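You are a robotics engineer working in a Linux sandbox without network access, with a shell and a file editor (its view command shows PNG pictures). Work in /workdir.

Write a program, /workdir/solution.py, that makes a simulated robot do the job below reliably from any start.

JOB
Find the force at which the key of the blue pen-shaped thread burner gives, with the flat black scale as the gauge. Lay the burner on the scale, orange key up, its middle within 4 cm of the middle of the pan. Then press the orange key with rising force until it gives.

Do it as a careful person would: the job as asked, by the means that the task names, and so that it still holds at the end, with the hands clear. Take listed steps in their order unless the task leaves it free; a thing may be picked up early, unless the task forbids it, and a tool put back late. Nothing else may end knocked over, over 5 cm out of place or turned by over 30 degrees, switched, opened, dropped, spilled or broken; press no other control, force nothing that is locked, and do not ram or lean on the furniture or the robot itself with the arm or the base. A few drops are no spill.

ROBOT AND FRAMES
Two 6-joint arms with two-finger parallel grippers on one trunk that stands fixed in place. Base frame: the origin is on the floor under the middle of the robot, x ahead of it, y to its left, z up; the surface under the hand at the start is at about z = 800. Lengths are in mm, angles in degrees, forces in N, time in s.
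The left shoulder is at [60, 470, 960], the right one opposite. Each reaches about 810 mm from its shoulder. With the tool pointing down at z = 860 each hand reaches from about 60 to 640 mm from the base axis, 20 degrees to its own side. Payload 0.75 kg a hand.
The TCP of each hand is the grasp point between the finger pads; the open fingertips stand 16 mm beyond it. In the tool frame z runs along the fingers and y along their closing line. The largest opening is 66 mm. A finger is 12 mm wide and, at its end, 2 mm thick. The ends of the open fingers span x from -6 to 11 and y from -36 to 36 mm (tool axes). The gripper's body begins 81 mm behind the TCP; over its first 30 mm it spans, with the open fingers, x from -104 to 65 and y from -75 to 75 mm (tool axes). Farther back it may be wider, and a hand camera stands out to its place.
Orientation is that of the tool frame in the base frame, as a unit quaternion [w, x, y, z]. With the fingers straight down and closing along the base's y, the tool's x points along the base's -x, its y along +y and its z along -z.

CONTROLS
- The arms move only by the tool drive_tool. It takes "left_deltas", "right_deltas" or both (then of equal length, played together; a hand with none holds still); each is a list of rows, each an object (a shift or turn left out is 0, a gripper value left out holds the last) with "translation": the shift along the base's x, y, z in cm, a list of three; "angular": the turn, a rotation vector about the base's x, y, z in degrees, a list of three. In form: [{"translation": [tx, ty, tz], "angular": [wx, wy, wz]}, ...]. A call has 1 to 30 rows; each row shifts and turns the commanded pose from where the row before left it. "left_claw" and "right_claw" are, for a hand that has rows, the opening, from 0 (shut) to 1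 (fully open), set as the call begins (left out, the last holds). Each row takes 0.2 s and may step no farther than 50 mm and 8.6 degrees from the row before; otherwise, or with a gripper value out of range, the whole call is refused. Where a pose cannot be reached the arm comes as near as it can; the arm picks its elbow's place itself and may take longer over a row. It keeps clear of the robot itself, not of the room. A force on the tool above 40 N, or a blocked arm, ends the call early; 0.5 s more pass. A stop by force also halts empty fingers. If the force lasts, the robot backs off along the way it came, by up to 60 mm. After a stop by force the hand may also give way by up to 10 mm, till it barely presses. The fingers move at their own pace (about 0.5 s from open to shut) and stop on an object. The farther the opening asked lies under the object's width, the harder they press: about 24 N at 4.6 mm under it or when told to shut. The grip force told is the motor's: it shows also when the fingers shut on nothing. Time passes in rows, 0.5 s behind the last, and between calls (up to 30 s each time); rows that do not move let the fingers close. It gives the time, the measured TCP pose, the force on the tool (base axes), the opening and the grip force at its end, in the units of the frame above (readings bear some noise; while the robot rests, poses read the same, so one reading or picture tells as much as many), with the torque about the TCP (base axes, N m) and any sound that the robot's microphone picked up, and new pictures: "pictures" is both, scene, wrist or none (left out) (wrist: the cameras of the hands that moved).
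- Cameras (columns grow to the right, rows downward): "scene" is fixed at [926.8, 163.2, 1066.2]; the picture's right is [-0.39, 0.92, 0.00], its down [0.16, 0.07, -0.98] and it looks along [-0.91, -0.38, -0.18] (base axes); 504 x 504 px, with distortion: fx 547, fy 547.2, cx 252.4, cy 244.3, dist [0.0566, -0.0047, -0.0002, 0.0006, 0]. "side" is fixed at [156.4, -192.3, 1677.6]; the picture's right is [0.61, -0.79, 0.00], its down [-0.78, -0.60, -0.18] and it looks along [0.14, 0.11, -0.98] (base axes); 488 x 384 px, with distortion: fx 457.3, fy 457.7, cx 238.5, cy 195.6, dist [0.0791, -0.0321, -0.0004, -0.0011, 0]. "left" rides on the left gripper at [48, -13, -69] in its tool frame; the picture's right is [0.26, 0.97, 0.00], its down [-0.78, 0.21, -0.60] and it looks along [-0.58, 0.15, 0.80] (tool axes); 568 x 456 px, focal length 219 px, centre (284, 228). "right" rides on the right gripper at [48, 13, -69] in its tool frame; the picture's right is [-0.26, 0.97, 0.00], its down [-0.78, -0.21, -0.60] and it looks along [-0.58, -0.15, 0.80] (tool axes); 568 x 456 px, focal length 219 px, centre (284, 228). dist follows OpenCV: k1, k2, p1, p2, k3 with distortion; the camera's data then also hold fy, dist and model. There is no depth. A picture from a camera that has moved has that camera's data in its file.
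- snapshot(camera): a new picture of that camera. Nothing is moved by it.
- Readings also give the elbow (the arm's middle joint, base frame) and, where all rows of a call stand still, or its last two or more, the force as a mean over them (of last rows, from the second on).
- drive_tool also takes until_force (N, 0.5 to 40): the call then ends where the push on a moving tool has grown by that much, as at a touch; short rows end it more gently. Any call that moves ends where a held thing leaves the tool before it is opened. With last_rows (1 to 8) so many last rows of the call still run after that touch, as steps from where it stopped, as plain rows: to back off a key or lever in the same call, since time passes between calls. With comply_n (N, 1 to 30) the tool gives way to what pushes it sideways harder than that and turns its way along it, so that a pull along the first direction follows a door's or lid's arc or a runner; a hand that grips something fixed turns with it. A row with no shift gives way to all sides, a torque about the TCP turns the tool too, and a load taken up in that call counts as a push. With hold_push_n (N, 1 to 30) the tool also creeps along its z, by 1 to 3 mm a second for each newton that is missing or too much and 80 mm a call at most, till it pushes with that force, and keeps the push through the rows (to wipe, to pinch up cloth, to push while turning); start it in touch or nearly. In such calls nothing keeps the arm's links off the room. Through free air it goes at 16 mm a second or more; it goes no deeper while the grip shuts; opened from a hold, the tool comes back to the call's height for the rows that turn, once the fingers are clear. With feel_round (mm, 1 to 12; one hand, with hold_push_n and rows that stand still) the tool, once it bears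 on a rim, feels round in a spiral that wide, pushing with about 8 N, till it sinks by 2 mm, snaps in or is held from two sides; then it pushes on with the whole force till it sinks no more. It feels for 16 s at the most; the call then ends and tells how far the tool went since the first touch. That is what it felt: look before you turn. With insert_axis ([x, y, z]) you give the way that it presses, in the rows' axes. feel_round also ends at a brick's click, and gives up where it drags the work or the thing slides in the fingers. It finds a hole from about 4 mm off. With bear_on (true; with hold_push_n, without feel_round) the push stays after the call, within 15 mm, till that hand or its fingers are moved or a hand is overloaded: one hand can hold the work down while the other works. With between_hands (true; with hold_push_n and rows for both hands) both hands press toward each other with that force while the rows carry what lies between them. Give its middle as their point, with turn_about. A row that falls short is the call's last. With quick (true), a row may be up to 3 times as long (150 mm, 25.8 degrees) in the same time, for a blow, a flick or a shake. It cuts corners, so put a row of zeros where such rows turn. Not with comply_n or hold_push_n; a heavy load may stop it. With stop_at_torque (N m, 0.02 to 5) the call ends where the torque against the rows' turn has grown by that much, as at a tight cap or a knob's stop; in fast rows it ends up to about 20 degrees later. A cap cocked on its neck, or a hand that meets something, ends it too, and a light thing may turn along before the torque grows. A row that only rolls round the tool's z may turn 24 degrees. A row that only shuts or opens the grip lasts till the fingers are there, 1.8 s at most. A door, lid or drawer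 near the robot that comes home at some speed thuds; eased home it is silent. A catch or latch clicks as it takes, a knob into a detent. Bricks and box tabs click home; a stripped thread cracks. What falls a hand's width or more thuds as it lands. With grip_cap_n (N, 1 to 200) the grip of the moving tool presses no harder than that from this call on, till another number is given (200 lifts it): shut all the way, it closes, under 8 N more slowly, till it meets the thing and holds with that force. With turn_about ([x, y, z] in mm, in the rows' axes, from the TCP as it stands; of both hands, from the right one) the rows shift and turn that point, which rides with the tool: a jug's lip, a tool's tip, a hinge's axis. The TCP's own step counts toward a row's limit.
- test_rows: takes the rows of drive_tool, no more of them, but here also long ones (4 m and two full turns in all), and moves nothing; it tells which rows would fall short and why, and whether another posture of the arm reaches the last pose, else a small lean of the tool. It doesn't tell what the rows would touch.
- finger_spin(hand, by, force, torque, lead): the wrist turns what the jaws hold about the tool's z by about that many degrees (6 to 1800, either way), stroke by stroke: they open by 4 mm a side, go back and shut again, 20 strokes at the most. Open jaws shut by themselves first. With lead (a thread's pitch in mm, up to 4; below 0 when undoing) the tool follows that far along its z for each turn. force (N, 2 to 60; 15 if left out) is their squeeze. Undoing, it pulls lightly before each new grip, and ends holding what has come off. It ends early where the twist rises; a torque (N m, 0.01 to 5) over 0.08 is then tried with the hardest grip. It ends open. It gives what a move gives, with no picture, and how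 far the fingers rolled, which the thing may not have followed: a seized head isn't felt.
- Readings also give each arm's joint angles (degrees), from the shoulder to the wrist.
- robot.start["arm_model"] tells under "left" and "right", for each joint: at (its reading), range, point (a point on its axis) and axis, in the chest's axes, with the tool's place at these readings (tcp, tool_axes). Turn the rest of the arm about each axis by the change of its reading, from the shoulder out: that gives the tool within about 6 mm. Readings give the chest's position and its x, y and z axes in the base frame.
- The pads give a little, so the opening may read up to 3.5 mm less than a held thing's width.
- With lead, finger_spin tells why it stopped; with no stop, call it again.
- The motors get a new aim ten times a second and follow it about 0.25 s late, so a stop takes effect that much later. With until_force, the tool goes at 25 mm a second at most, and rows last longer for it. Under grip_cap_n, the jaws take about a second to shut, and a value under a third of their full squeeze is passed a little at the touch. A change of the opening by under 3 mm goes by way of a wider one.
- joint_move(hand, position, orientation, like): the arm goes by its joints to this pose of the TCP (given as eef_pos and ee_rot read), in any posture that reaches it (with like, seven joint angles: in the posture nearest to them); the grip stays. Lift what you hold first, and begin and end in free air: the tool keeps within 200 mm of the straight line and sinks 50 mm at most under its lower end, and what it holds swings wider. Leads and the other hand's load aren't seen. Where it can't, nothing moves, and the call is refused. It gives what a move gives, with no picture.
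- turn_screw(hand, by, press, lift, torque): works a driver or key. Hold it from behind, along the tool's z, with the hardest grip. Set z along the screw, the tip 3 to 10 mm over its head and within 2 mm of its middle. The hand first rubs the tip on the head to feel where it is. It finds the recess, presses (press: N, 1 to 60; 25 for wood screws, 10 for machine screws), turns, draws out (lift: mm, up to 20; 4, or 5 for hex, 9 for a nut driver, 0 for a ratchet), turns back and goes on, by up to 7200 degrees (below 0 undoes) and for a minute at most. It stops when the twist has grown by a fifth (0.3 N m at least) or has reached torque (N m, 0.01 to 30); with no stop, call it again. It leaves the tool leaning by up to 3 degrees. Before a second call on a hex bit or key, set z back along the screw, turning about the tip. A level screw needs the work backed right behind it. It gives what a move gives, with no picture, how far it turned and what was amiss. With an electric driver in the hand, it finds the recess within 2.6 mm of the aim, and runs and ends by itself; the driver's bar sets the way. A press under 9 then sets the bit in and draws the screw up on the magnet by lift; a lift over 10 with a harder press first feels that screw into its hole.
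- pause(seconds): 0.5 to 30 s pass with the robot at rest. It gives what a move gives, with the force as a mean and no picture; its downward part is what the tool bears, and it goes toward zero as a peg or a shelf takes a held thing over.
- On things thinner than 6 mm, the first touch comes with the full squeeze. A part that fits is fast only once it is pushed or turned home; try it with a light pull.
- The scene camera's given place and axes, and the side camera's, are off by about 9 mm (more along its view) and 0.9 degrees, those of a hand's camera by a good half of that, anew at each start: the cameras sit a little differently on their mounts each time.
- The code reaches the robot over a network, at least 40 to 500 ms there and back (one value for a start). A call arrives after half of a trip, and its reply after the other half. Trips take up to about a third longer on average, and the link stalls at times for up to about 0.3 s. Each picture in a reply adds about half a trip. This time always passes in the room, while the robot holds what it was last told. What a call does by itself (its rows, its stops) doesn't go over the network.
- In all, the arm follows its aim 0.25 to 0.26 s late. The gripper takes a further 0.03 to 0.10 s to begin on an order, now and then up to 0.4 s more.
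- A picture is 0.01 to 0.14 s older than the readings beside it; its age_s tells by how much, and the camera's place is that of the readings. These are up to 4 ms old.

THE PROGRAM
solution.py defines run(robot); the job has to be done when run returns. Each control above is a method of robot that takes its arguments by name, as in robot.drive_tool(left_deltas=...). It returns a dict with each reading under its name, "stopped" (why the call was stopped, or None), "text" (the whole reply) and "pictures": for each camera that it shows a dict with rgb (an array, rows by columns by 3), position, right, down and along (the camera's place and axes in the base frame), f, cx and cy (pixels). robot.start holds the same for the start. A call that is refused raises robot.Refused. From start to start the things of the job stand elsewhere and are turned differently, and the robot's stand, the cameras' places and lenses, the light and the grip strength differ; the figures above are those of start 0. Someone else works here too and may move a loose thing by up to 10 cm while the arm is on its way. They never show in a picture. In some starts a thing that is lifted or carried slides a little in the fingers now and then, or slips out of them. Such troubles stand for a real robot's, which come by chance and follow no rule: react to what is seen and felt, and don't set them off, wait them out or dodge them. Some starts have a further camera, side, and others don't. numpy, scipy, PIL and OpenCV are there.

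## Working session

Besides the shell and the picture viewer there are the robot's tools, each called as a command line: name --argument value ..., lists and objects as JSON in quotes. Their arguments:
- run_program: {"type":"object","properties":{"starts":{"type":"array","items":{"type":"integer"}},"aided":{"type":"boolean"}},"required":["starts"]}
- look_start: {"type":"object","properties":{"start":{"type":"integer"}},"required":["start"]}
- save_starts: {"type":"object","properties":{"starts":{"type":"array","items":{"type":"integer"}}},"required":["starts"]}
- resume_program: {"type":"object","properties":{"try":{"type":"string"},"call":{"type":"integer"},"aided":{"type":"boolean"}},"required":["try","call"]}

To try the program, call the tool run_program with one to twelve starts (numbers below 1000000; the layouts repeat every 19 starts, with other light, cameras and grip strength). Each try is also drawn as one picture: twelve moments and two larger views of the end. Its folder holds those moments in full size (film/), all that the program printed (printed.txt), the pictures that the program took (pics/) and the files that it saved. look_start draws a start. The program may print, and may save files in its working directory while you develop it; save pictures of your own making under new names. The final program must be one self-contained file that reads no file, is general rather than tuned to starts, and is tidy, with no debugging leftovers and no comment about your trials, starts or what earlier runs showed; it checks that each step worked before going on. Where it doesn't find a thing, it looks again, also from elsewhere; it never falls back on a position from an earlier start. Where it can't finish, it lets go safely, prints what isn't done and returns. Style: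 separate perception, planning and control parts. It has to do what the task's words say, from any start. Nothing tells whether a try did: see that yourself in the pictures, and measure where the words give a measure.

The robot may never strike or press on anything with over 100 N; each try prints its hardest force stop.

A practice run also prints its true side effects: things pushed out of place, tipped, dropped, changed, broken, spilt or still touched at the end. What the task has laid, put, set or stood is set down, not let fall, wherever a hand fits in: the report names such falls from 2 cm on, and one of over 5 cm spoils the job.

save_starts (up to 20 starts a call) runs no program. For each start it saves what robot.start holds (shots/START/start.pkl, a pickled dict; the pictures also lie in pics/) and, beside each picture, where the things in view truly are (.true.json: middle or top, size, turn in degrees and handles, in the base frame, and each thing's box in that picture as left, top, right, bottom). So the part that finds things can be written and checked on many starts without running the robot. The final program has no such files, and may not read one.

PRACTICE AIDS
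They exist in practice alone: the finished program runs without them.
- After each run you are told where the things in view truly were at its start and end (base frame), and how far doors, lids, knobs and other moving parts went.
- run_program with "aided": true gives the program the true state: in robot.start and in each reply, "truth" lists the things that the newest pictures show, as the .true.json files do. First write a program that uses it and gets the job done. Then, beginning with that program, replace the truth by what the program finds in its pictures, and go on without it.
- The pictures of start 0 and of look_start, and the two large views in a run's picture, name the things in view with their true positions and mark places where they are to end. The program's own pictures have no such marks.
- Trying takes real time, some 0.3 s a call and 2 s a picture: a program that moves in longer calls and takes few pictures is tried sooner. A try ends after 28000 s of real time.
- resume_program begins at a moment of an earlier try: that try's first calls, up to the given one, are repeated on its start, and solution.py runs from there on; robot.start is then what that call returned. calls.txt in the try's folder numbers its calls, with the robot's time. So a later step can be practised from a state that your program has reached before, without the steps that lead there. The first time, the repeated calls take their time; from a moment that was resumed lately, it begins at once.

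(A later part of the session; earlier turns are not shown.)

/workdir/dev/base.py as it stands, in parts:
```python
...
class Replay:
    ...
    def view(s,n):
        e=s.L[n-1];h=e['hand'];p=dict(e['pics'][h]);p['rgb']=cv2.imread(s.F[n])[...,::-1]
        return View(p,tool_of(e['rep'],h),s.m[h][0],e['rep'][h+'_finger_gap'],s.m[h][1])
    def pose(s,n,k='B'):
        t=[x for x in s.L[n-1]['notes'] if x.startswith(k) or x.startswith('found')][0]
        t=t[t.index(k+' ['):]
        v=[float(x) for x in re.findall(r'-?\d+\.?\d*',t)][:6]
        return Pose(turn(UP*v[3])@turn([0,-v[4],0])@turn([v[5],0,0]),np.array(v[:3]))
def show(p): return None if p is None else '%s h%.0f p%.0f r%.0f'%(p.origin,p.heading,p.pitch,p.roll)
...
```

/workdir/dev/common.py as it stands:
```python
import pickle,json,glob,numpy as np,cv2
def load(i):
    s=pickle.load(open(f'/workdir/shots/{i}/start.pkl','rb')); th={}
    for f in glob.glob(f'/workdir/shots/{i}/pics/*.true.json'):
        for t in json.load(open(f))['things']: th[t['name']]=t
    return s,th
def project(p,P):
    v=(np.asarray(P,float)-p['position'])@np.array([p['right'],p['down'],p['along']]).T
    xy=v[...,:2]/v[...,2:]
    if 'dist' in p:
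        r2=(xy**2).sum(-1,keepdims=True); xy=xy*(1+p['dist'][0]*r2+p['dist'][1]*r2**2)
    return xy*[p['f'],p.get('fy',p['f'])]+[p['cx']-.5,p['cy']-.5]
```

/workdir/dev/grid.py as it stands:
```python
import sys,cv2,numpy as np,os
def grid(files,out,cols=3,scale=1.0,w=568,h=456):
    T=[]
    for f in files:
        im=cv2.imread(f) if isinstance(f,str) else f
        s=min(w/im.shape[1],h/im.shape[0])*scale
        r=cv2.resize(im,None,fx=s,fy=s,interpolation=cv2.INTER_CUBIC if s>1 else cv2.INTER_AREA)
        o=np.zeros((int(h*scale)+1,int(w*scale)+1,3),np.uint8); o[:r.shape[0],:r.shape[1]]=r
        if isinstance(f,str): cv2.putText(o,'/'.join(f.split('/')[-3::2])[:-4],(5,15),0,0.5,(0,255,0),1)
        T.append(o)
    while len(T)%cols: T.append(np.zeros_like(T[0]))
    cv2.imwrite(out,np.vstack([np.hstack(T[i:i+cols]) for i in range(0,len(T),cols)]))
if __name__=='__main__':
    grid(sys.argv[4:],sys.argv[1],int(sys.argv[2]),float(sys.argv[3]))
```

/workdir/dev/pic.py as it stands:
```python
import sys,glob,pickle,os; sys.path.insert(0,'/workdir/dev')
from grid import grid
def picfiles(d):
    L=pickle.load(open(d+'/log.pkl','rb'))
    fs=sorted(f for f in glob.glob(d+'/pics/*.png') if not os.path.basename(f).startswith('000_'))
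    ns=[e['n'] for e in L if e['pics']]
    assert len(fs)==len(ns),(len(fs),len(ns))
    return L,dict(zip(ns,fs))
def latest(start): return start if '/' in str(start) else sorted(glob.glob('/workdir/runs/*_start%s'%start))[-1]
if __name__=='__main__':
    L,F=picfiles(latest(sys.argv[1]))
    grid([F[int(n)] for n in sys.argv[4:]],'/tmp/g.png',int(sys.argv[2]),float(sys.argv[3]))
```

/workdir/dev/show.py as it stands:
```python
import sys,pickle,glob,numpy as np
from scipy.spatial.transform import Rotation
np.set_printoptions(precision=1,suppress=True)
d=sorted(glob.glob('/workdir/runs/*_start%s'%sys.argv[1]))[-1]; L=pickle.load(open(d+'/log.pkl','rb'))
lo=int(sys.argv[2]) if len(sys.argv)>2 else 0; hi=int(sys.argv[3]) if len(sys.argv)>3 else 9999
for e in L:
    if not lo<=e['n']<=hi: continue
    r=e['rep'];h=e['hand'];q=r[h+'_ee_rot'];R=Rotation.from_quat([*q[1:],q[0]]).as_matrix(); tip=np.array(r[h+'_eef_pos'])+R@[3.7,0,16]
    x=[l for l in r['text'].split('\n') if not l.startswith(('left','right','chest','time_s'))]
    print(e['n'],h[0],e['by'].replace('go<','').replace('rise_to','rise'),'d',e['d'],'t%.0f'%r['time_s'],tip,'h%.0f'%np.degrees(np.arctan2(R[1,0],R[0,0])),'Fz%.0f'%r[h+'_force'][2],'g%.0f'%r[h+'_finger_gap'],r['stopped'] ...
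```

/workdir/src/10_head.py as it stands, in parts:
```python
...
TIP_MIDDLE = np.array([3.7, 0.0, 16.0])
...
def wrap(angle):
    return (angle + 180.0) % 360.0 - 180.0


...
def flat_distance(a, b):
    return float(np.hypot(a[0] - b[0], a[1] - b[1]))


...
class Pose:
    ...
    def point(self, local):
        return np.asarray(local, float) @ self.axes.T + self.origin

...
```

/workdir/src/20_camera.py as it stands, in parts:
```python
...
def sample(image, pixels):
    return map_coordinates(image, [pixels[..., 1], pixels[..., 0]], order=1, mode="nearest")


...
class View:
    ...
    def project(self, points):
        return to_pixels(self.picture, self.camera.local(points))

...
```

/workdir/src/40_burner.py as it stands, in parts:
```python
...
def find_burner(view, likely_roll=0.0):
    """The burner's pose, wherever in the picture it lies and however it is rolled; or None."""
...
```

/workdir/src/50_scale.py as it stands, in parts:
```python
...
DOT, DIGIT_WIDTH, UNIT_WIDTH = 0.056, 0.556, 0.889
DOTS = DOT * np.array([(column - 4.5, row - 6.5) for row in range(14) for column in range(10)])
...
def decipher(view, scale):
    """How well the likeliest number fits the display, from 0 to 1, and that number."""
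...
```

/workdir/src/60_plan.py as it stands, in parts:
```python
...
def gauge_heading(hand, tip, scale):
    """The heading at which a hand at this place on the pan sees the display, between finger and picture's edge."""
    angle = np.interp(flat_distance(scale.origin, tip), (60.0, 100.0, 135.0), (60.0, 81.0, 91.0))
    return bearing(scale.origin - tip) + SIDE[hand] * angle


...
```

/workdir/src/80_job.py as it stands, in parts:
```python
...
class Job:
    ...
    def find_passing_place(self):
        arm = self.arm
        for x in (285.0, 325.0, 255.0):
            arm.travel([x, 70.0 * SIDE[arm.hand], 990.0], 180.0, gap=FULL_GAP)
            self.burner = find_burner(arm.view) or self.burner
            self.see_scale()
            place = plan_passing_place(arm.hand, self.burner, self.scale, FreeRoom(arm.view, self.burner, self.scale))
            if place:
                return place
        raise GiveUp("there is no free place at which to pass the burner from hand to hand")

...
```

```bash
cd /workdir; sed -i 's/self.burner = find_burner(arm.view) or self.burner/self.burner = find_burner(arm.view, self.burner.roll) or self.burner/' src/80_job.py; python - <<'E'
import sys; sys.path.insert(0,'/workdir/dev')
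from base import *
R=Replay(83)
for n in (14,19,24,39): print(show(find_burner(R.view(n))),'|',show(find_burner(R.view(n),90.)))
E
python dev/show.py 83 76 160 | grep -v set_down | cut -c1-190
```

```text
[392.8 -72.8 806.8] h75 p-3 r-180 | [392.7 -72.9 807. ] h75 p-2 r90
[392.7 -72.7 806.8] h75 p-4 r180 | [392.5 -72.6 807.4] h75 p-4 r89
[392.8 -73.3 806.4] h76 p-2 r-179 | [392.8 -73.2 806.5] h76 p-2 r89
None | [392.7 -72.7 807.2] h75 p-3 r89
76 l rise<free_hand d [ 0.9 -3.1 16.4] t164 [272.9  18.5 878.8] h-118 Fz-8 g0 
77 l let_free_hand d [0. 0. 0.] t166 [272.7  17.6 882. ] h-118 Fz-7 g44 
78 l look<let_free_hand d [0. 0. 0.] t167 [272.9  17.4 882.4] h-118 Fz-7 g44  found B [285.7  -3.7 814. ] h-134 p-1 r-1 S [311.9 186.5 817. ] h1 p-2 r-1
79 l travel<pick_up d [ 23.  -10.7   2.6] t168 [294.2   6.6 898.4] h-133 Fz-1 g44  B [285.2  -4.3 811.2] h-133 p3 r-0 S [311.9 186.5 817. ] h1 p-2 r-1 0.00=0
80 l approach<pick_up d [  0.5  -0.7 -63. ] t171 [297.2   1.2 842.8] h-133 Fz6 g44  B [288.1  -2.7 810.9] h-133 p3 r-1
81 l approach<pick_up d [ 0.3  6.4 -7.6] t172 [296.    8.6 830.6] h-133 Fz4 g44  B [288.8  -2.3 811. ] h-133 p3 r-1
82 l approach<pick_up d [  2.3  -0.6 -26.7] t173 [300.3   6.7 808.5] h-133 Fz5 g44  B [290.1  -1.7 810.9] h-132 p2 r-1
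83 l approach<pick_up d [-0.8  1.9 -4.7] t174 [299.1   9.3 803.5] h-133 Fz4 g44  B [290.3  -1.6 810.9] h-132 p2 r-1
84 l pick_up<move_burner<next_step d [0. 0. 0.] t177 [299.    9.6 802.6] h-133 Fz9 g18  H [17.8 -0.1 -8. ] h0 p2 r-1 u-0.3
85 l carry<move_burner<next_step d [ 0.   0.  38.3] t179 [295.8  15.8 820.5] h-133 Fz-8 g18  H [ 18.6  -0.2 -22.8] h0 p3 r0 u2.6
100 l let_free_hand d [0. 0. 0.] t198 [298.9   9.3 816.7] h-133 Fz0 g44 
101 l rise<let_go d [ 0.   0.  62.3] t200 [295.5  14.3 852. ] h-133 Fz-8 g44 
102 l rise<let_go d [ 3.4 -4.9 27. ] t200 [299.2   8.1 879.7] h-133 Fz-7 g44 
103 l look<let_free_hand d [0. 0. 0.] t201 [300.1   7.3 881.9] h-133 Fz-7 g44  found B [285.2  -3.5 811.6] h-133 p3 r-1 S [311.9 186.5 817. ] h1 p-2 r-1
104 l travel<pick_up d [-5.4 -0.6  3.1] t203 [297.9   6.7 884.1] h-133 Fz-6 g44  B [285.   -3.6 811.1] h-133 p3 r-1 S [311.9 186.5 817. ] h1 p-2 r-1 0.00=0
105 l approach<pick_up d [ -3.3  -0.  -48.7] t205 [295.2   5.1 856.1] h-133 Fz4 g44  B [286.8  -2.7 811. ] h-133 p3 r-1
106 l approach<pick_up d [  1.1   2.5 -20.8] t206 [294.4   6.8 838.5] h-133 Fz5 g44  B [287.7  -2.1 811.1] h-133 p3 r-1
107 l approach<pick_up d [  2.7   1.5 -34.6] t208 [295.8   7.8 803.9] h-133 Fz6 g44  B [289.5  -1.  810.6] h-132 p2 r-1
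108 l pick_up<move_burner<next_step d [0. 0. 0.] t211 [296.    8.4 802.4] h-133 Fz5 g18  H [15.2 -0.  -7.4] h0 p2 r0 u0.3
109 l carry<move_burner<next_step d [ 0.   0.  37.7] t212 [292.9  14.5 813.6] h-133 Fz-8 g18  H [15.2 -0.  -7.3] h0 p2 r-0 u12.6
110 l carry<move_burner<next_step d [ 0.   0.  25.4] t214 [293.2  14.2 839.4] h-133 Fz-9 g18  H [15.2  0.1 -7.1] h0 p2 r0 u39.0
111 l carry<move_burner d [ 31.   51.6 -11. ] t216 [324.9  62.  836.5] h-121 Fz-4 g18  H [15.1 -0.1 -7.7] h0 p2 r0 u35.2
112 l carry<move_burner d [30.6 51.6  2.8] t218 [354.9 110.5 841.3] h-110 Fz-4 g18  H [15.1 -0.1 -7.6] h0 p2 r0 u40.6
113 l carry<move_burner d [30.7 51.4 -2.6] t219 [386.4 163.3 840.1] h-99 Fz-4 g18  H [15.3  0.1 -7.2] h0 p2 r1 u39.5
114 l carry<move_burner d [22.7 36.2 -1.5] t221 [410.3 199.6 837.8] h-90 Fz-3 g18  H [15.4  0.1 -7.2] h0 p2 r0 u37.3 S [313.2 187.1 823.2] h1 p-2 r-2 0.93=0 S [313.2 187.1 823.2] h1 p-2 r-2 
122 l let_move_burner<next_step d [0. 0. 0.] t232 [413.9 198.5 820.2] h-90 Fz4 g44 
123 l rise<let_go d [ 0.   0.  58.8] t233 [410.2 201.2 861. ] h-90 Fz-7 g44 
124 l rise<let_go d [ 3.7 -2.7 18. ] t234 [414.2 198.1 878.3] h-90 Fz-10 g44 
125 l look<let_move_burner d [0. 0. 0.] t234 [414.2 198.3 879.3] h-90 Fz-10 g44  B [411.3 183.6 830.1] h-90 p3 r0 S [311.7 185.8 823.6] h0 p-3 r-2 0.94=48 found B [411.3 183.6 830.1] h-90 p3
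126 l travel<come_over_key d [ -2.1 -29.    5.7] t236 [414.9 170.  901. ] h-108 Fz1 g44  B [410.7 182.2 831.1] h-91 p4 r-2 S [311.3 185.1 823.5] h0 p-3 r-2 0.93=48
127 l come_over_key<measure d [ -4.   -1.5 -30.2] t238 [412.9 165.2 874.5] h-108 Fz6 g44  B [411.8 184.3 829.3] h-91 p3 r-1 S [312.4 186.3 823. ] h0 p-3 r-2 0.92=48
128 l come_over_key<measure d [ -1.    5.2 -17.7] t240 [409.9 168.5 855.5] h-108 Fz5 g44  B [412.7 185.3 829.3] h-91 p3 r-1 S [313.2 186.9 822.9] h1 p-2 r-2 0.93=48
129 l come_over_key<measure d [ 2.9  2.7 -3.8] t241 [412.9 171.9 850.8] h-108 Fz6 g44  B [412.4 185.2 829.1] h-90 p3 r-2 S [312.8 186.7 822.6] h1 p-2 r-2 0.93=48
130 l come_over_key<measure d [-0.3 -0.7 -2.3] t242 [412.8 171.3 849. ] h-108 Fz5 g44  B [412.7 185.4 829.3] h-91 p3 r-1 S [312.9 186.9 822.8] h0 p-2 r-2 0.93=48
131 l shut_and_weigh<measure<next_step d [0. 0. 0.] t245 [412.1 172.9 846.2] h-108 Fz3 g0  S [313.1 187.  823.1] h1 p-2 r-2 0.92=48
132 l press_until_click<measure<next_step d [ 0.4 -0.8  0. ] t246 [412.  172.9 846. ] h-108 Fz0 g0  S [312.9 187.  822.8] h0 p-2 r-1 0.92=48
133 l press_until_click<measure<next_step d [ 0.4 -0.8  0. ] t247 [412.1 172.7 845.9] h-108 Fz0 g0  S [312.7 187.1 822.6] h1 p-2 r-2 0.92=48
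134 l press_until_click<measure<next_step d [ 0.4 -0.7  0. ] t248 [412.9 171.9 845.6] h-108 Fz0 g0  S [312.9 186.9 822.7] h1 p-2 r-2 0.93=48
135 l press_until_click<measure<next_step d [ 0.   0.  -0.2] t249 [413.1 171.7 845.7] h-108 Fz1 g0  S [313.1 186.8 823. ] h1 p-2 r-2 0.92=48
136 l press_until_click<measure<next_step d [ 0.   0.  -0.2] t250 [413.2 171.6 845.8] h-108 Fz1 g0  S [313.2 186.8 823.1] h1 p-2 r-2 0.92=48
137 l press_until_click<measure<next_step d [ 0.   0.  -0.2] t251 [413.2 171.5 845.7] h-108 Fz1 g0  S [313.1 186.8 822.9] h1 p-2 r-2 0.92=48
138 l press_until_click<measure<next_step d [ 0.   0.  -0.2] t252 [413.2 171.5 845.7] h-108 Fz1 g0  S [313.1 186.9 823. ] h1 p-2 r-2 0.92=48
139 l press_until_click<measure<next_step d [ 0.   0.  -0.2] t253 [413.2 171.4 845.6] h-108 Fz2 g0  S [312.9 186.9 822.7] h0 p-2 r-1 0.92=48
140 l press_until_click<measure<next_step d [ 0.   0.  -0.2] t254 [413.2 171.4 845.6] h-108 Fz1 g0  S [312.8 187.3 822.6] h0 p-2 r-1 0.93=48
141 l press_until_click<measure<next_step d [ 0.   0.  -0.2] t255 [413.1 171.3 845.7] h-108 Fz1 g0  S [312.9 186.9 823.1] h1 p-2 r-2 0.92=48
142 l press_until_click<measure<next_step d [ 0.   0.  -0.2] t256 [413.2 171.1 845.7] h-108 Fz0 g0  S [312.6 187.  822.7] h1 p-2 r-2 0.93=48
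143 l press_until_click<measure<next_step d [ 0.   0.  -0.2] t257 [413.3 171.  845.7] h-108 Fz2 g0  S [312.5 187.1 822.5] h1 p-3 r-1 0.93=48
144 l press_until_click<measure<next_step d [ 0.   0.  -0.2] t258 [413.3 170.8 845.7] h-108 Fz1 g0  S [312.9 186.8 823.1] h1 p-2 r-2 0.93=48
145 l press_until_click<measure<next_step d [ 0.   0.  -0.2] t259 [413.6 170.9 845.7] h-108 Fz1 g0  S [313.5 187.1 823.2] h1 p-2 r-2 0.92=48
146 l press_until_click<measure<next_step d [ 0.   0.  -0.2] t260 [413.6 170.8 845.6] h-108 Fz2 g0  S [313.1 187.3 822.7] h0 p-2 r-1 0.92=48
147 l press_until_click<measure<next_step d [ 0.   0.  -0.2] t261 [413.6 170.8 845.6] h-108 Fz2 g0  S [312.9 187.4 822.6] h0 p-2 r-1 0.92=48
148 l press_until_click<measure<next_step d [ 0.   0.  -0.2] t262 [413.7 170.7 845.5] h-108 Fz2 g0  S [312.9 187.4 822.5] h0 p-3 r-1 0.93=48
149 l press_until_click<measure<next_step d [ 0.   0.  -0.2] t263 [413.6 170.7 845.2] h-108 Fz3 g0  S [313.1 187.3 822.6] h1 p-2 r-2 0.93=48
150 l press_until_click<measure<next_step d [ 0.   0.  -0.2] t264 [413.6 170.6 845.3] h-108 Fz3 g0  S [313.2 187.2 822.9] h1 p-2 r-2 0.92=48
151 l press_until_click<measure<next_step d [ 0.   0.  -0.2] t265 [413.6 170.6 845.2] h-108 Fz3 g0  S [313.5 187.1 823.3] h1 p-2 r-2 0.92=48
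152 l press_until_click<measure<next_step d [ 0.   0.  -0.2] t266 [413.7 170.5 845. ] h-108 Fz4 g0  S [313.  187.4 822.7] h0 p-2 r-1 0.92=48
153 l press_until_click<measure<next_step d [ 0.   0.  -0.2] t267 [414.  170.1 844.8] h-108 Fz4 g0  S [313.1 187.3 822.7] h0 p-2 r-1 0.93=48
154 l press_until_click<measure<next_step d [ 0.   0.  -0.2] t268 [413.7 170.1 844.4] h-108 Fz5 g0  S [312.8 187.4 822.5] h0 p-2 r-1 0.93=48
155 l press_until_click<measure<next_step d [ 0.   0.  -0.2] t269 [413.6 170.2 844.1] h-108 Fz4 g0  S [312.8 187.4 822.3] h0 p-2 r-1 0.93=48
156 l press_until_click<measure<next_step d [ 0.   0.  -0.2] t270 [413.4 170.2 843.9] h-108 Fz4 g0  S [312.9 187.3 822.4] h0 p-2 r-2 0.93=48
157 l press_until_click<measure<next_step d [ 0.   0.  -0.2] t271 [413.4 170.2 843.7] h-108 Fz3 g0  S [313.1 187.2 822.5] h1 p-2 r-2 0.93=48
158 l press_until_click<measure<next_step d [ 0.   0.  -0.2] t272 [413.4 170.1 843.6] h-108 Fz2 g0  S [313.4 187.  822.8] h1 p-2 r-2 0.93=48
159 l press_until_click<measure<next_step d [ 0.   0.  -0.2] t273 [413.4 170.  843.5] h-108 Fz2 g0  S [313.5 186.9 822.9] h1 p-2 r-2 0.92=48
160 l press_until_click<measure<next_step d [ 0.   0.  -0.2] t274 [413.6 169.9 843.4] h-108 Fz5 g0  S [312.7 187.4 822.2] h0 p-3 r-1 0.93=48
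```

```bash
cd /workdir; python dev/show.py 82 | awk '{print $1,$3,$5,$6,$7,$8,$9,$10,$11,$12,$NF}' | awk 'NR>25' | grep -v -E "set_down" | awk '{split($2,a,"<"); if (a[1]=="press_until_click") {printf "%s:%s ", $1,$NF; f=1} else {if(f)print ""; f=0; print}}' | cut -c1-2500
```

```text
33 let_move_burner<next_step [0. 0. 0.] t65 [362.1 -29.7 825.6] h88 g44
34 rise<let_go [ 0. 0. 53.4] t66 [359.6 -34.2 854.1] g44
35 rise<let_go [ 2.5 4.5 24.9] t66 [362.3 -28.9 881.2] g44
36 look<let_move_burner [0. 0. 0.] t67 [362.6 -28.6 882.4] h88 r1
37 travel<park [ -70.2 -358.3 107.6] t71 [ 292.7 -384.6 g44
38 travel<come_over_key [ 65. -381.8 -115.2] t74 [358.5 8.3 880.3] 0.91=48
39 come_over_key<measure [ 1.8 -7. -4.3] t76 [359.5 1.1 876.2] 0.92=48
40 come_over_key<measure [ -0. 7.5 -16.2] t77 [358.4 7.7 851.2] 0.91=48
41 come_over_key<measure [ 3. 2.3 -0.9] t79 [360.7 9.4 851. 0.91=48
42 shut_and_weigh<measure<next_step [0. 0. 0.] t82 [361.4 9.7 850.5] h-87 0.91=48
43:0.91=48 44:0.91=48 45:0.90=48 46:0.91=48 47:0.91=48 48:0.90=48 49:0.90=48 50:0.91=48 51:0.90=48 52:0.91=48 53:0.90=48 54:0.90=48 55:0.90=48 56:0.90=48 57:0.91=48 58:0.91=48 59:0.91=48 60:0.91=48 61:0.90=48 62:0.91=48 63:0.90=48 64:0.91=48 65:0.90=48 66:0.90=48 67:0.90=48 68:0.90=48 69:0.91=48 70:0.91=48 71:0.91=48 72:0.90=48 73:0.91=48 74:0.90=48 75:0.90=48 76:0.91=48 77:0.90=48 78:0.91=48 79:0.91=48 80:0.90=48 81:0.91=48 82:0.91=48 83:0.90=48 84:0.90=48 85:0.90=48 86:0.91=48 87:0.90=48 88:0.91=48 89:0.90=48 90:0.91=48 91:0.91=48 92:0.91=48 93:0.91=48 94:0.91=48 95:0.91=48 96:0.90=48 97:0.90=48 98:0.90=48 99:0.90=48 100:0.90=48 101:0.90=48 102:0.91=48 103:0.91=48 104:0.90=48 105:0.90=48 106:0.90=48 107:0.88=121 108:0.88=127 109:0.88=131 110:0.88=134 111:0.88=130 112:0.87=136 113:0.87=135 114:0.88=134 115:0.88=137 116:0.35=8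 
117 rise<measure [ 0. 0. 38.9] t154 [360. 13.5 861. g0
118 rise<measure [ 2.4 -3.9 18. ] t155 [362.9 8.6 g0
119 measure<next_step [0. 0. 0.] t157 [363. 8.2 886.3] h-86 r-1
120 travel<come_over_key [-4.8 2.3 -1.3] t158 [360. 9.2 879.5] h-86 0.92=48
121 come_over_key<measure [-1.5 1.6 -6.6] t160 [358.1 11.5 874.1] h-86 0.92=48
122 come_over_key<measure [ 0.3 -0.4 -13.5] t161 [358.8 10.3 866.4] 0.92=48
123 come_over_key<measure [ 0.1 1. -11.5] t163 [359.3 11.8 855. 0.91=48
124 come_over_key<measure [ 0.5 -0. -4. ] t164 [359.4 11.6 0.90=48
125 shut_and_weigh<measure<next_step [0. 0. 0.] t167 [359.2 11.9 851.6] h-85 0.91=48
126:0.90=48 127:0.90=48 128:0.90=48 129:0.91=48 130:0.91=48 131:0.91=48 132:0.91=48 133:0.90=48 134:0.90=48 135:0.90=48 136:0.90=48 137:0.90=48 138:0.91=48 139:0.91=48 140:0.91=48 141:0.91=48 142:0.90=48 143:0.90=48 144:0.90=48 145:0.90=48 146:0.91=48 147:0.91=48 148:0.91=48 149:0.91=48 150:0.90=48 151:0.90=48 152:0.90=48 153:0.90=48 154:0.91=48 155:0.91=48 156:0.90=48 157:0.90=48 158:0.90=48 159:0.91=48 160:0.91=48 161:0.90=48 162:0.90=48 163:0.90=48 164:0.90=48 165:0.90=48 166:0.90=48 167:0.90=48 168:0.90=48 169:0.90=48 170:0.90=48 171:0.91=48 172:0.91=48 173:0.90=48 174:0.90=48 175:0.91=48 176:0.91=48 177:0.90=48 178:0.90=48 179:0.90=48 180:0.90=48 181:0.90=48 182:0.90=48 183:0.92=75 184:0.93=120 185:0.93=123 186:0.93=126 187:0.92=129 188:0.92=132 189:0.91=138 190:0.90=144 191:0.90=154 192:0.89=162 193:0.88=169 194:0.87=175 195:0.86=181 196:0.37=1101 197:0.39=1181 
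198 rise<measure [ 0. 0. 38.4] t237 [358.2 14.7 860.9] g0
199 rise<measure [ 1.3 -2.6 18.1] t238 [360.4 11.2 883.9] g0
200 measure<next_step [0. 0. 0.] t240 [361.1 10.2 886.3] h-85 r-1
201 travel<come_over_key [-3.8 1.9 -1.3] t241 [358. 12.5 879.7] h-85 0.92=48
202 come_over_key<measure [-0.6 0. -6.7] t242 [357.5 13.2 874.5] h-85 0.91=48
203 come_over_key<measure [ 0.1 -0.5 -13.8] t244 [358. 12.2 866.5] 0.91=48
204 come_over_key<measure [ -0.1 1. -11.9] t245 [356.9 13.4 855.3] 0.91=48
205 come_over_key<measure [ 1.6 0.2 -4.6] t246 [357.7 12.4 855.4] 0.91=48
206 shut_and_weigh<measure<next_step [0. 0. 0.] t249 [358. 12. 854.4] h-84 0.91=48
207:0.91=48 208:0.91=48 209:0.90=48 210:0.91=48 211:0.91=48 212:0.91=48 213:0.91=48 214:0.91=48 215:0.91=48 216:0.91=48 217:0.91=48 218:0.90=48 219:0.91=48 220:0.91=48 221:0.91=48 222:0.90=48 223:0.91=48 224:0.90=48 225:0.91=48 226:0.91=48 227:0.91=48 228:0.90=48 229:0.91=48 230:0.91=48 231:0.90=48 232:0.90=48 233:0.91=48 234:0.91=48 235:0.90=48 236:0.90=48 237:0.91=48 238:0.91=48 239:0.91=48 240:0.91=48 241:0.90=48 242:0.90=48 243:0.90=48 244:0.91=48 245:0.91=48 246:0.91=48 247:0.91=48 248:0.91=48 249:0.90=48 250:0.90=48 251:0.90=48 252:0.90=48 253:0.90=48 254:0.90=48 255:0.91=114 256:0.93=129 257:0.93=137 258:0.91=144 259:0.93=150 260:0.93=155 261:0.93=159 262:0.93=158 263:0.92=158 264:0.93=159 265:0.92=161 266:0.92=163 267:0.92=166 268:0.92=168 269:0.93=171 270:0.92=181 271:0.92=190 272:0.91=198 
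273 press_home<measure<next_step [ 0. 0. -0.2] t314 [358.4 14. 840.4] 0.90=204
274 press_home<measure<next_step [ 0. 0. -0.2] t314 [358.4 14. 840.3] 0.89=208
275 press_home<measure<next_step [ 0. 0. -0.2] t315 [358.4 14.1 840.3] 0.89=211
276 press_home<measure<next_step [ 0. 0. -0.2] t316 [358.4 14. 840.2] 0.88=214
277 press_home<measure<next_step [ 0. 0. -0.2] t317 [358.4 14. 840.1] 0.88=219
278 press_home<measure<next_step [ 0. 0. -0.2] t318 [358.4 13.7 840. 0.87=224
279 press_home<measure<next_step [ 0. 0. -0.2] t319 [358.4 13.8 840. 0.87=228
280 press_home<measure<next_step [ 0. 0. -0.2] t320 [358.4 13.7 839.9] 0.86=233
281 rise<measure [ 0. 0. 39.1] t321 [356.5 17. 858.8] g0
282 rise<measure [ 1.9 -3.4 20.2] t322 [359.2 12.9 881.8] g0
283 measure<next_step [0. 0. 0.] t324 [359.4 12.1 884.8] h-84 r-1
284 travel<park [-66.2 375. 105.2] t327 [ 294.4 384.7 1008.1] g44
```

```bash
cd /workdir; python dev/show.py 82 113 117 | cut -c1-250; python dev/show.py 82 194 198 | cut -c1-250; python dev/pic.py 82 3 0.9 114 115 116 195 196 197
```

```text
113 l press_until_click<measure<next_step d [ 0.   0.  -0.2] t150 [362.2   9.8 841.5] h-87 Fz2 g0  S [262.7 -11.9 825.3] h2 p-4 r-1 0.87=135
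114 l press_until_click<measure<next_step d [ 0.   0.  -0.2] t151 [362.2   9.7 841.5] h-87 Fz2 g0  S [262.8 -11.9 825.5] h2 p-3 r-1 0.88=134
115 l press_until_click<measure<next_step d [ 0.   0.  -0.2] t152 [362.3   9.6 841.5] h-87 Fz4 g0  S [262.7 -11.9 825.5] h2 p-4 r-1 0.88=137
116 l press_until_click<measure<next_step d [ 0.   0.  -0.2] t153 [362.4   9.6 840.1] h-87 Fz4 g0  heard: click S [262.7 -11.9 825.5] h2 p-4 r-1 0.35=8
117 l rise<measure d [ 0.   0.  38.9] t154 [360.   13.5 861. ] h-86 Fz-8 g0 
194 l press_until_click<measure<next_step d [0. 0. 0.] t233 [359.5  12.  840.9] h-85 Fz2 g0  S [262.9 -11.8 825.2] h2 p-3 r-1 0.87=175
195 l press_until_click<measure<next_step d [ 0.   0.  -0.2] t234 [359.5  12.  840.8] h-85 Fz3 g0  S [263.1 -11.8 825.4] h2 p-3 r-1 0.86=181
196 l press_until_click<measure<next_step d [ 0.   0.  -0.2] t235 [359.5  12.  840.7] h-85 Fz4 g0  S [263.1 -11.8 825.4] h2 p-3 r-1 0.37=1101
197 l press_until_click<measure<next_step d [ 0.   0.  -0.2] t236 [359.5  12.1 840.6] h-85 Fz4 g0  heard: click S [263.1 -11.8 825.4] h2 p-3 r-1 0.39=1181
198 l rise<measure d [ 0.   0.  38.4] t237 [358.2  14.7 860.9] h-85 Fz-7 g0 
```

View /tmp/g.png

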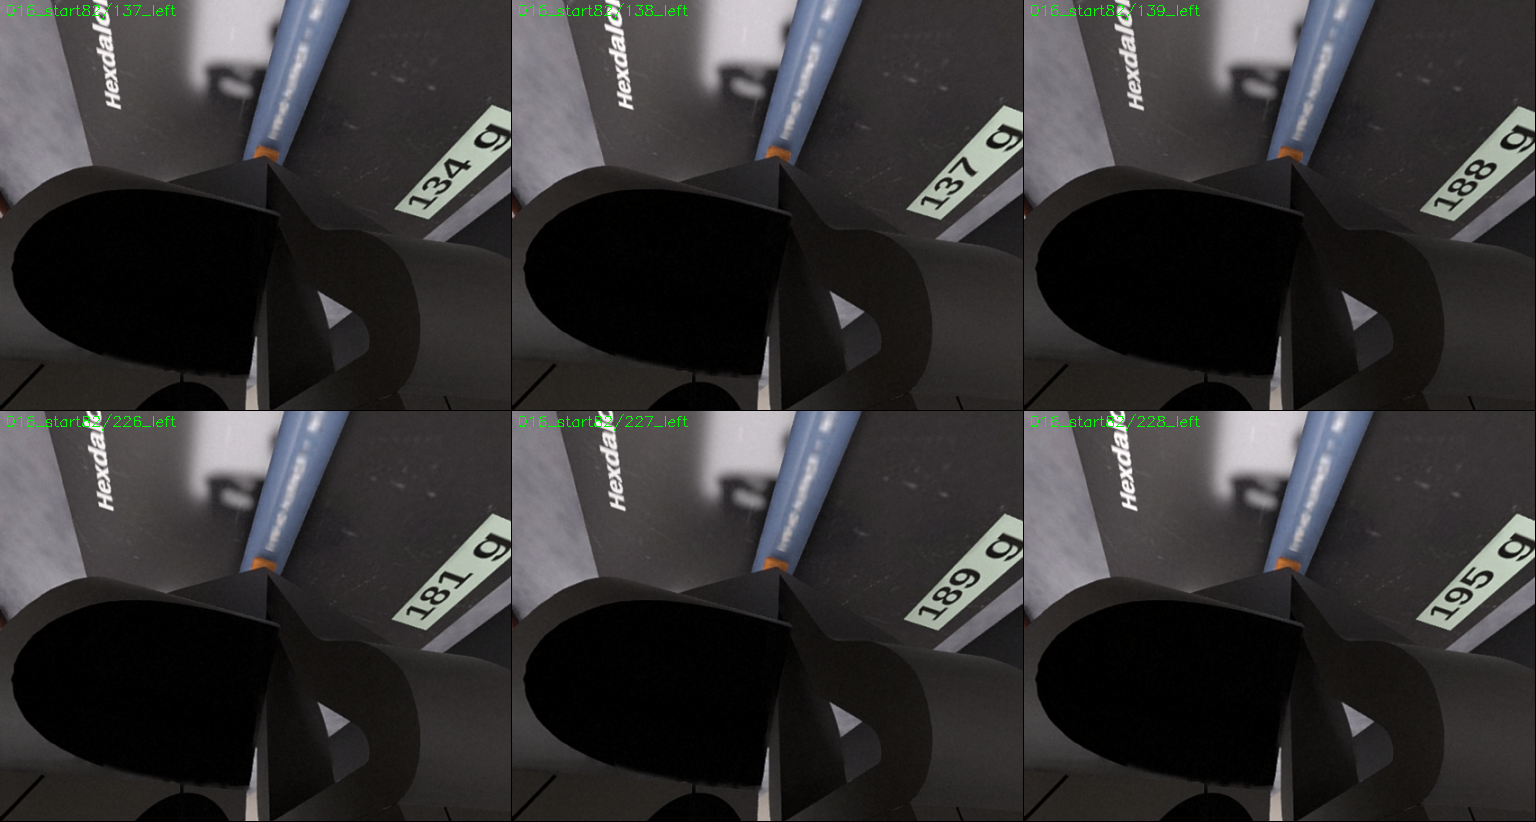

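```bash
cd /workdir; cat > dev/r5.py <<'E'
from base import *
for d in sorted(glob.glob('/workdir/runs/01[2456]*')):
    R=Replay(d); ns=[e['n'] for e in R.L if 'click' in e['rep']['text'] and e['by'].startswith('press')]
    if not ns: continue
    n=ns[0]; v=R.view(n); sc=R.pose(n,'S'); e=R.L[n-1]
    width=DIGIT_WIDTH*3+UNIT_WIDTH; em=min(21.6,51.6/width)
    cells=np.array([(DIGIT_WIDTH*(k+.5)-width/2,-.105) for k in range(3)]+[(width/2-.305,.08)])
    right,down=np.moveaxis(em*(cells[:,None]+DOTS),-1,0); px=v.project(sc.point(np.stack([-down,-right,0*down],-1)))
    dist=distance_transform_edt(v.fingers<.5)
    edge=np.minimum(px[...,0],567-px[...,0]).min(1); fing=sample(dist,px).min(1)
    tip=v.tool.point(TIP_MIDDLE)
    print(d[-11:],e['hand'][0],'dist %.0f'%flat_distance(tip,sc.origin),'head err %.1f'%wrap(v.tool.heading-gauge_heading(e['hand'],tip,sc)),'edge',edge.round(),'finger',fing.round(),'%.2f'%decipher(v,sc)[0])
E
python dev/r5.py
```

```text
012_start57 l dist 91 head err 6.4 edge [123. 113. 102.  74.] finger [22. 38. 57. 93.] 0.93
012_start58 l dist 104 head err -0.1 edge [76. 65. 51. 19.] finger [ 35.  53.  73. 113.] 0.91
012_start59 r dist 117 head err 2.9 edge [19. 40. 59. 80.] finger [132. 106.  84.  55.] 0.95
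012_start60 r dist 99 head err -2.0 edge [57. 71. 84. 94.] finger [112.  90.  70.  47.] 0.94
012_start61 l dist 106 head err 0.7 edge [100.  90.  80.  53.] finger [ 37.  52.  69. 103.] 0.94
012_start62 l dist 98 head err 3.3 edge [103.  87.  69.  30.] finger [ 27.  48.  70. 113.] 0.95
012_start63 l dist 95 head err 4.6 edge [118. 103.  85.  47.] finger [ 31.  50.  72. 111.] 0.92
012_start64 l dist 101 head err 1.1 edge [92. 80. 67. 34.] finger [ 47.  64.  83. 124.] 0.93
012_start65 l dist 92 head err 5.7 edge [134. 123. 110.  82.] finger [ 34.  51.  70. 106.] 0.95
012_start66 r dist 99 head err -2.0 edge [69. 81. 91. 99.] finger [118.  97.  79.  58.] 0.94
012_start67 l dist 97 head err 3.0 edge [124. 112.  98.  67.] finger [ 48.  66.  86. 123.] 0.95
012_start68 l dist 101 head err 1.7 edge [90. 80. 68. 39.] finger [ 25.  43.  63. 104.] 0.93
014_start69 l dist 107 head err 0.4 edge [110. 100.  88.  60.] finger [ 43.  60.  78. 112.] 0.95
014_start70 l dist 107 head err 0.2 edge [118. 107.  95.  68.] finger [ 36.  52.  70. 104.] 0.92
014_start73 l dist 106 head err -0.4 edge [84. 74. 62. 32.] finger [ 35.  53.  73. 113.] 0.92
015_start71 l dist 116 head err -1.7 edge [66. 50. 33. -7.] finger [ 39.  58.  79. 121.] 0.88
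015_start74 l dist 100 head err -0.8 edge [79. 64. 47.  8.] finger [ 49.  68.  89. 134.] 0.92
015_start78 r dist 107 head err 1.1 edge [ 65.  78.  90. 101.] finger [120.  99.  81.  60.] 0.89
015_start79 r dist 102 head err -0.1 edge [55. 71. 85. 98.] finger [104.  81.  60.  34.] 0.95
016_start80 l dist 99 head err 1.0 edge [101.  92.  82.  55.] finger [ 39.  55.  72. 108.] 0.93
016_start82 l dist 102 head err -0.3 edge [ 77.  58.  35. -14.] finger [ 26.  49.  75. 124.] 0.36
016_start83 l dist 101 head err 0.6 edge [98. 89. 78. 52.] finger [ 34.  49.  67. 102.] 0.94
016_start84 l dist 94 head err -1.2 edge [107.  95.  82.  50.] finger [ 55.  72.  92. 132.] 0.94
016_start85 r dist 98 head err -0.4 edge [ 74.  86.  96. 103.] finger [127. 106.  87.  66.] 0.94
016_start86 l dist 99 head err -0.2 edge [109.  95.  79.  47.] finger [ 37.  56.  78. 118.] 0.95
016_start87 l dist 98 head err 0.2 edge [96. 87. 76. 48.] finger [ 40.  58.  78. 119.] 0.91
016_start88 l dist 102 head err 0.5 edge [93. 83. 72. 43.] finger [ 62.  78.  97. 136.] 0.92
016_start89 l dist 104 head err -0.8 edge [114. 106.  97.  73.] finger [ 60.  75.  90. 123.] 0.94
```

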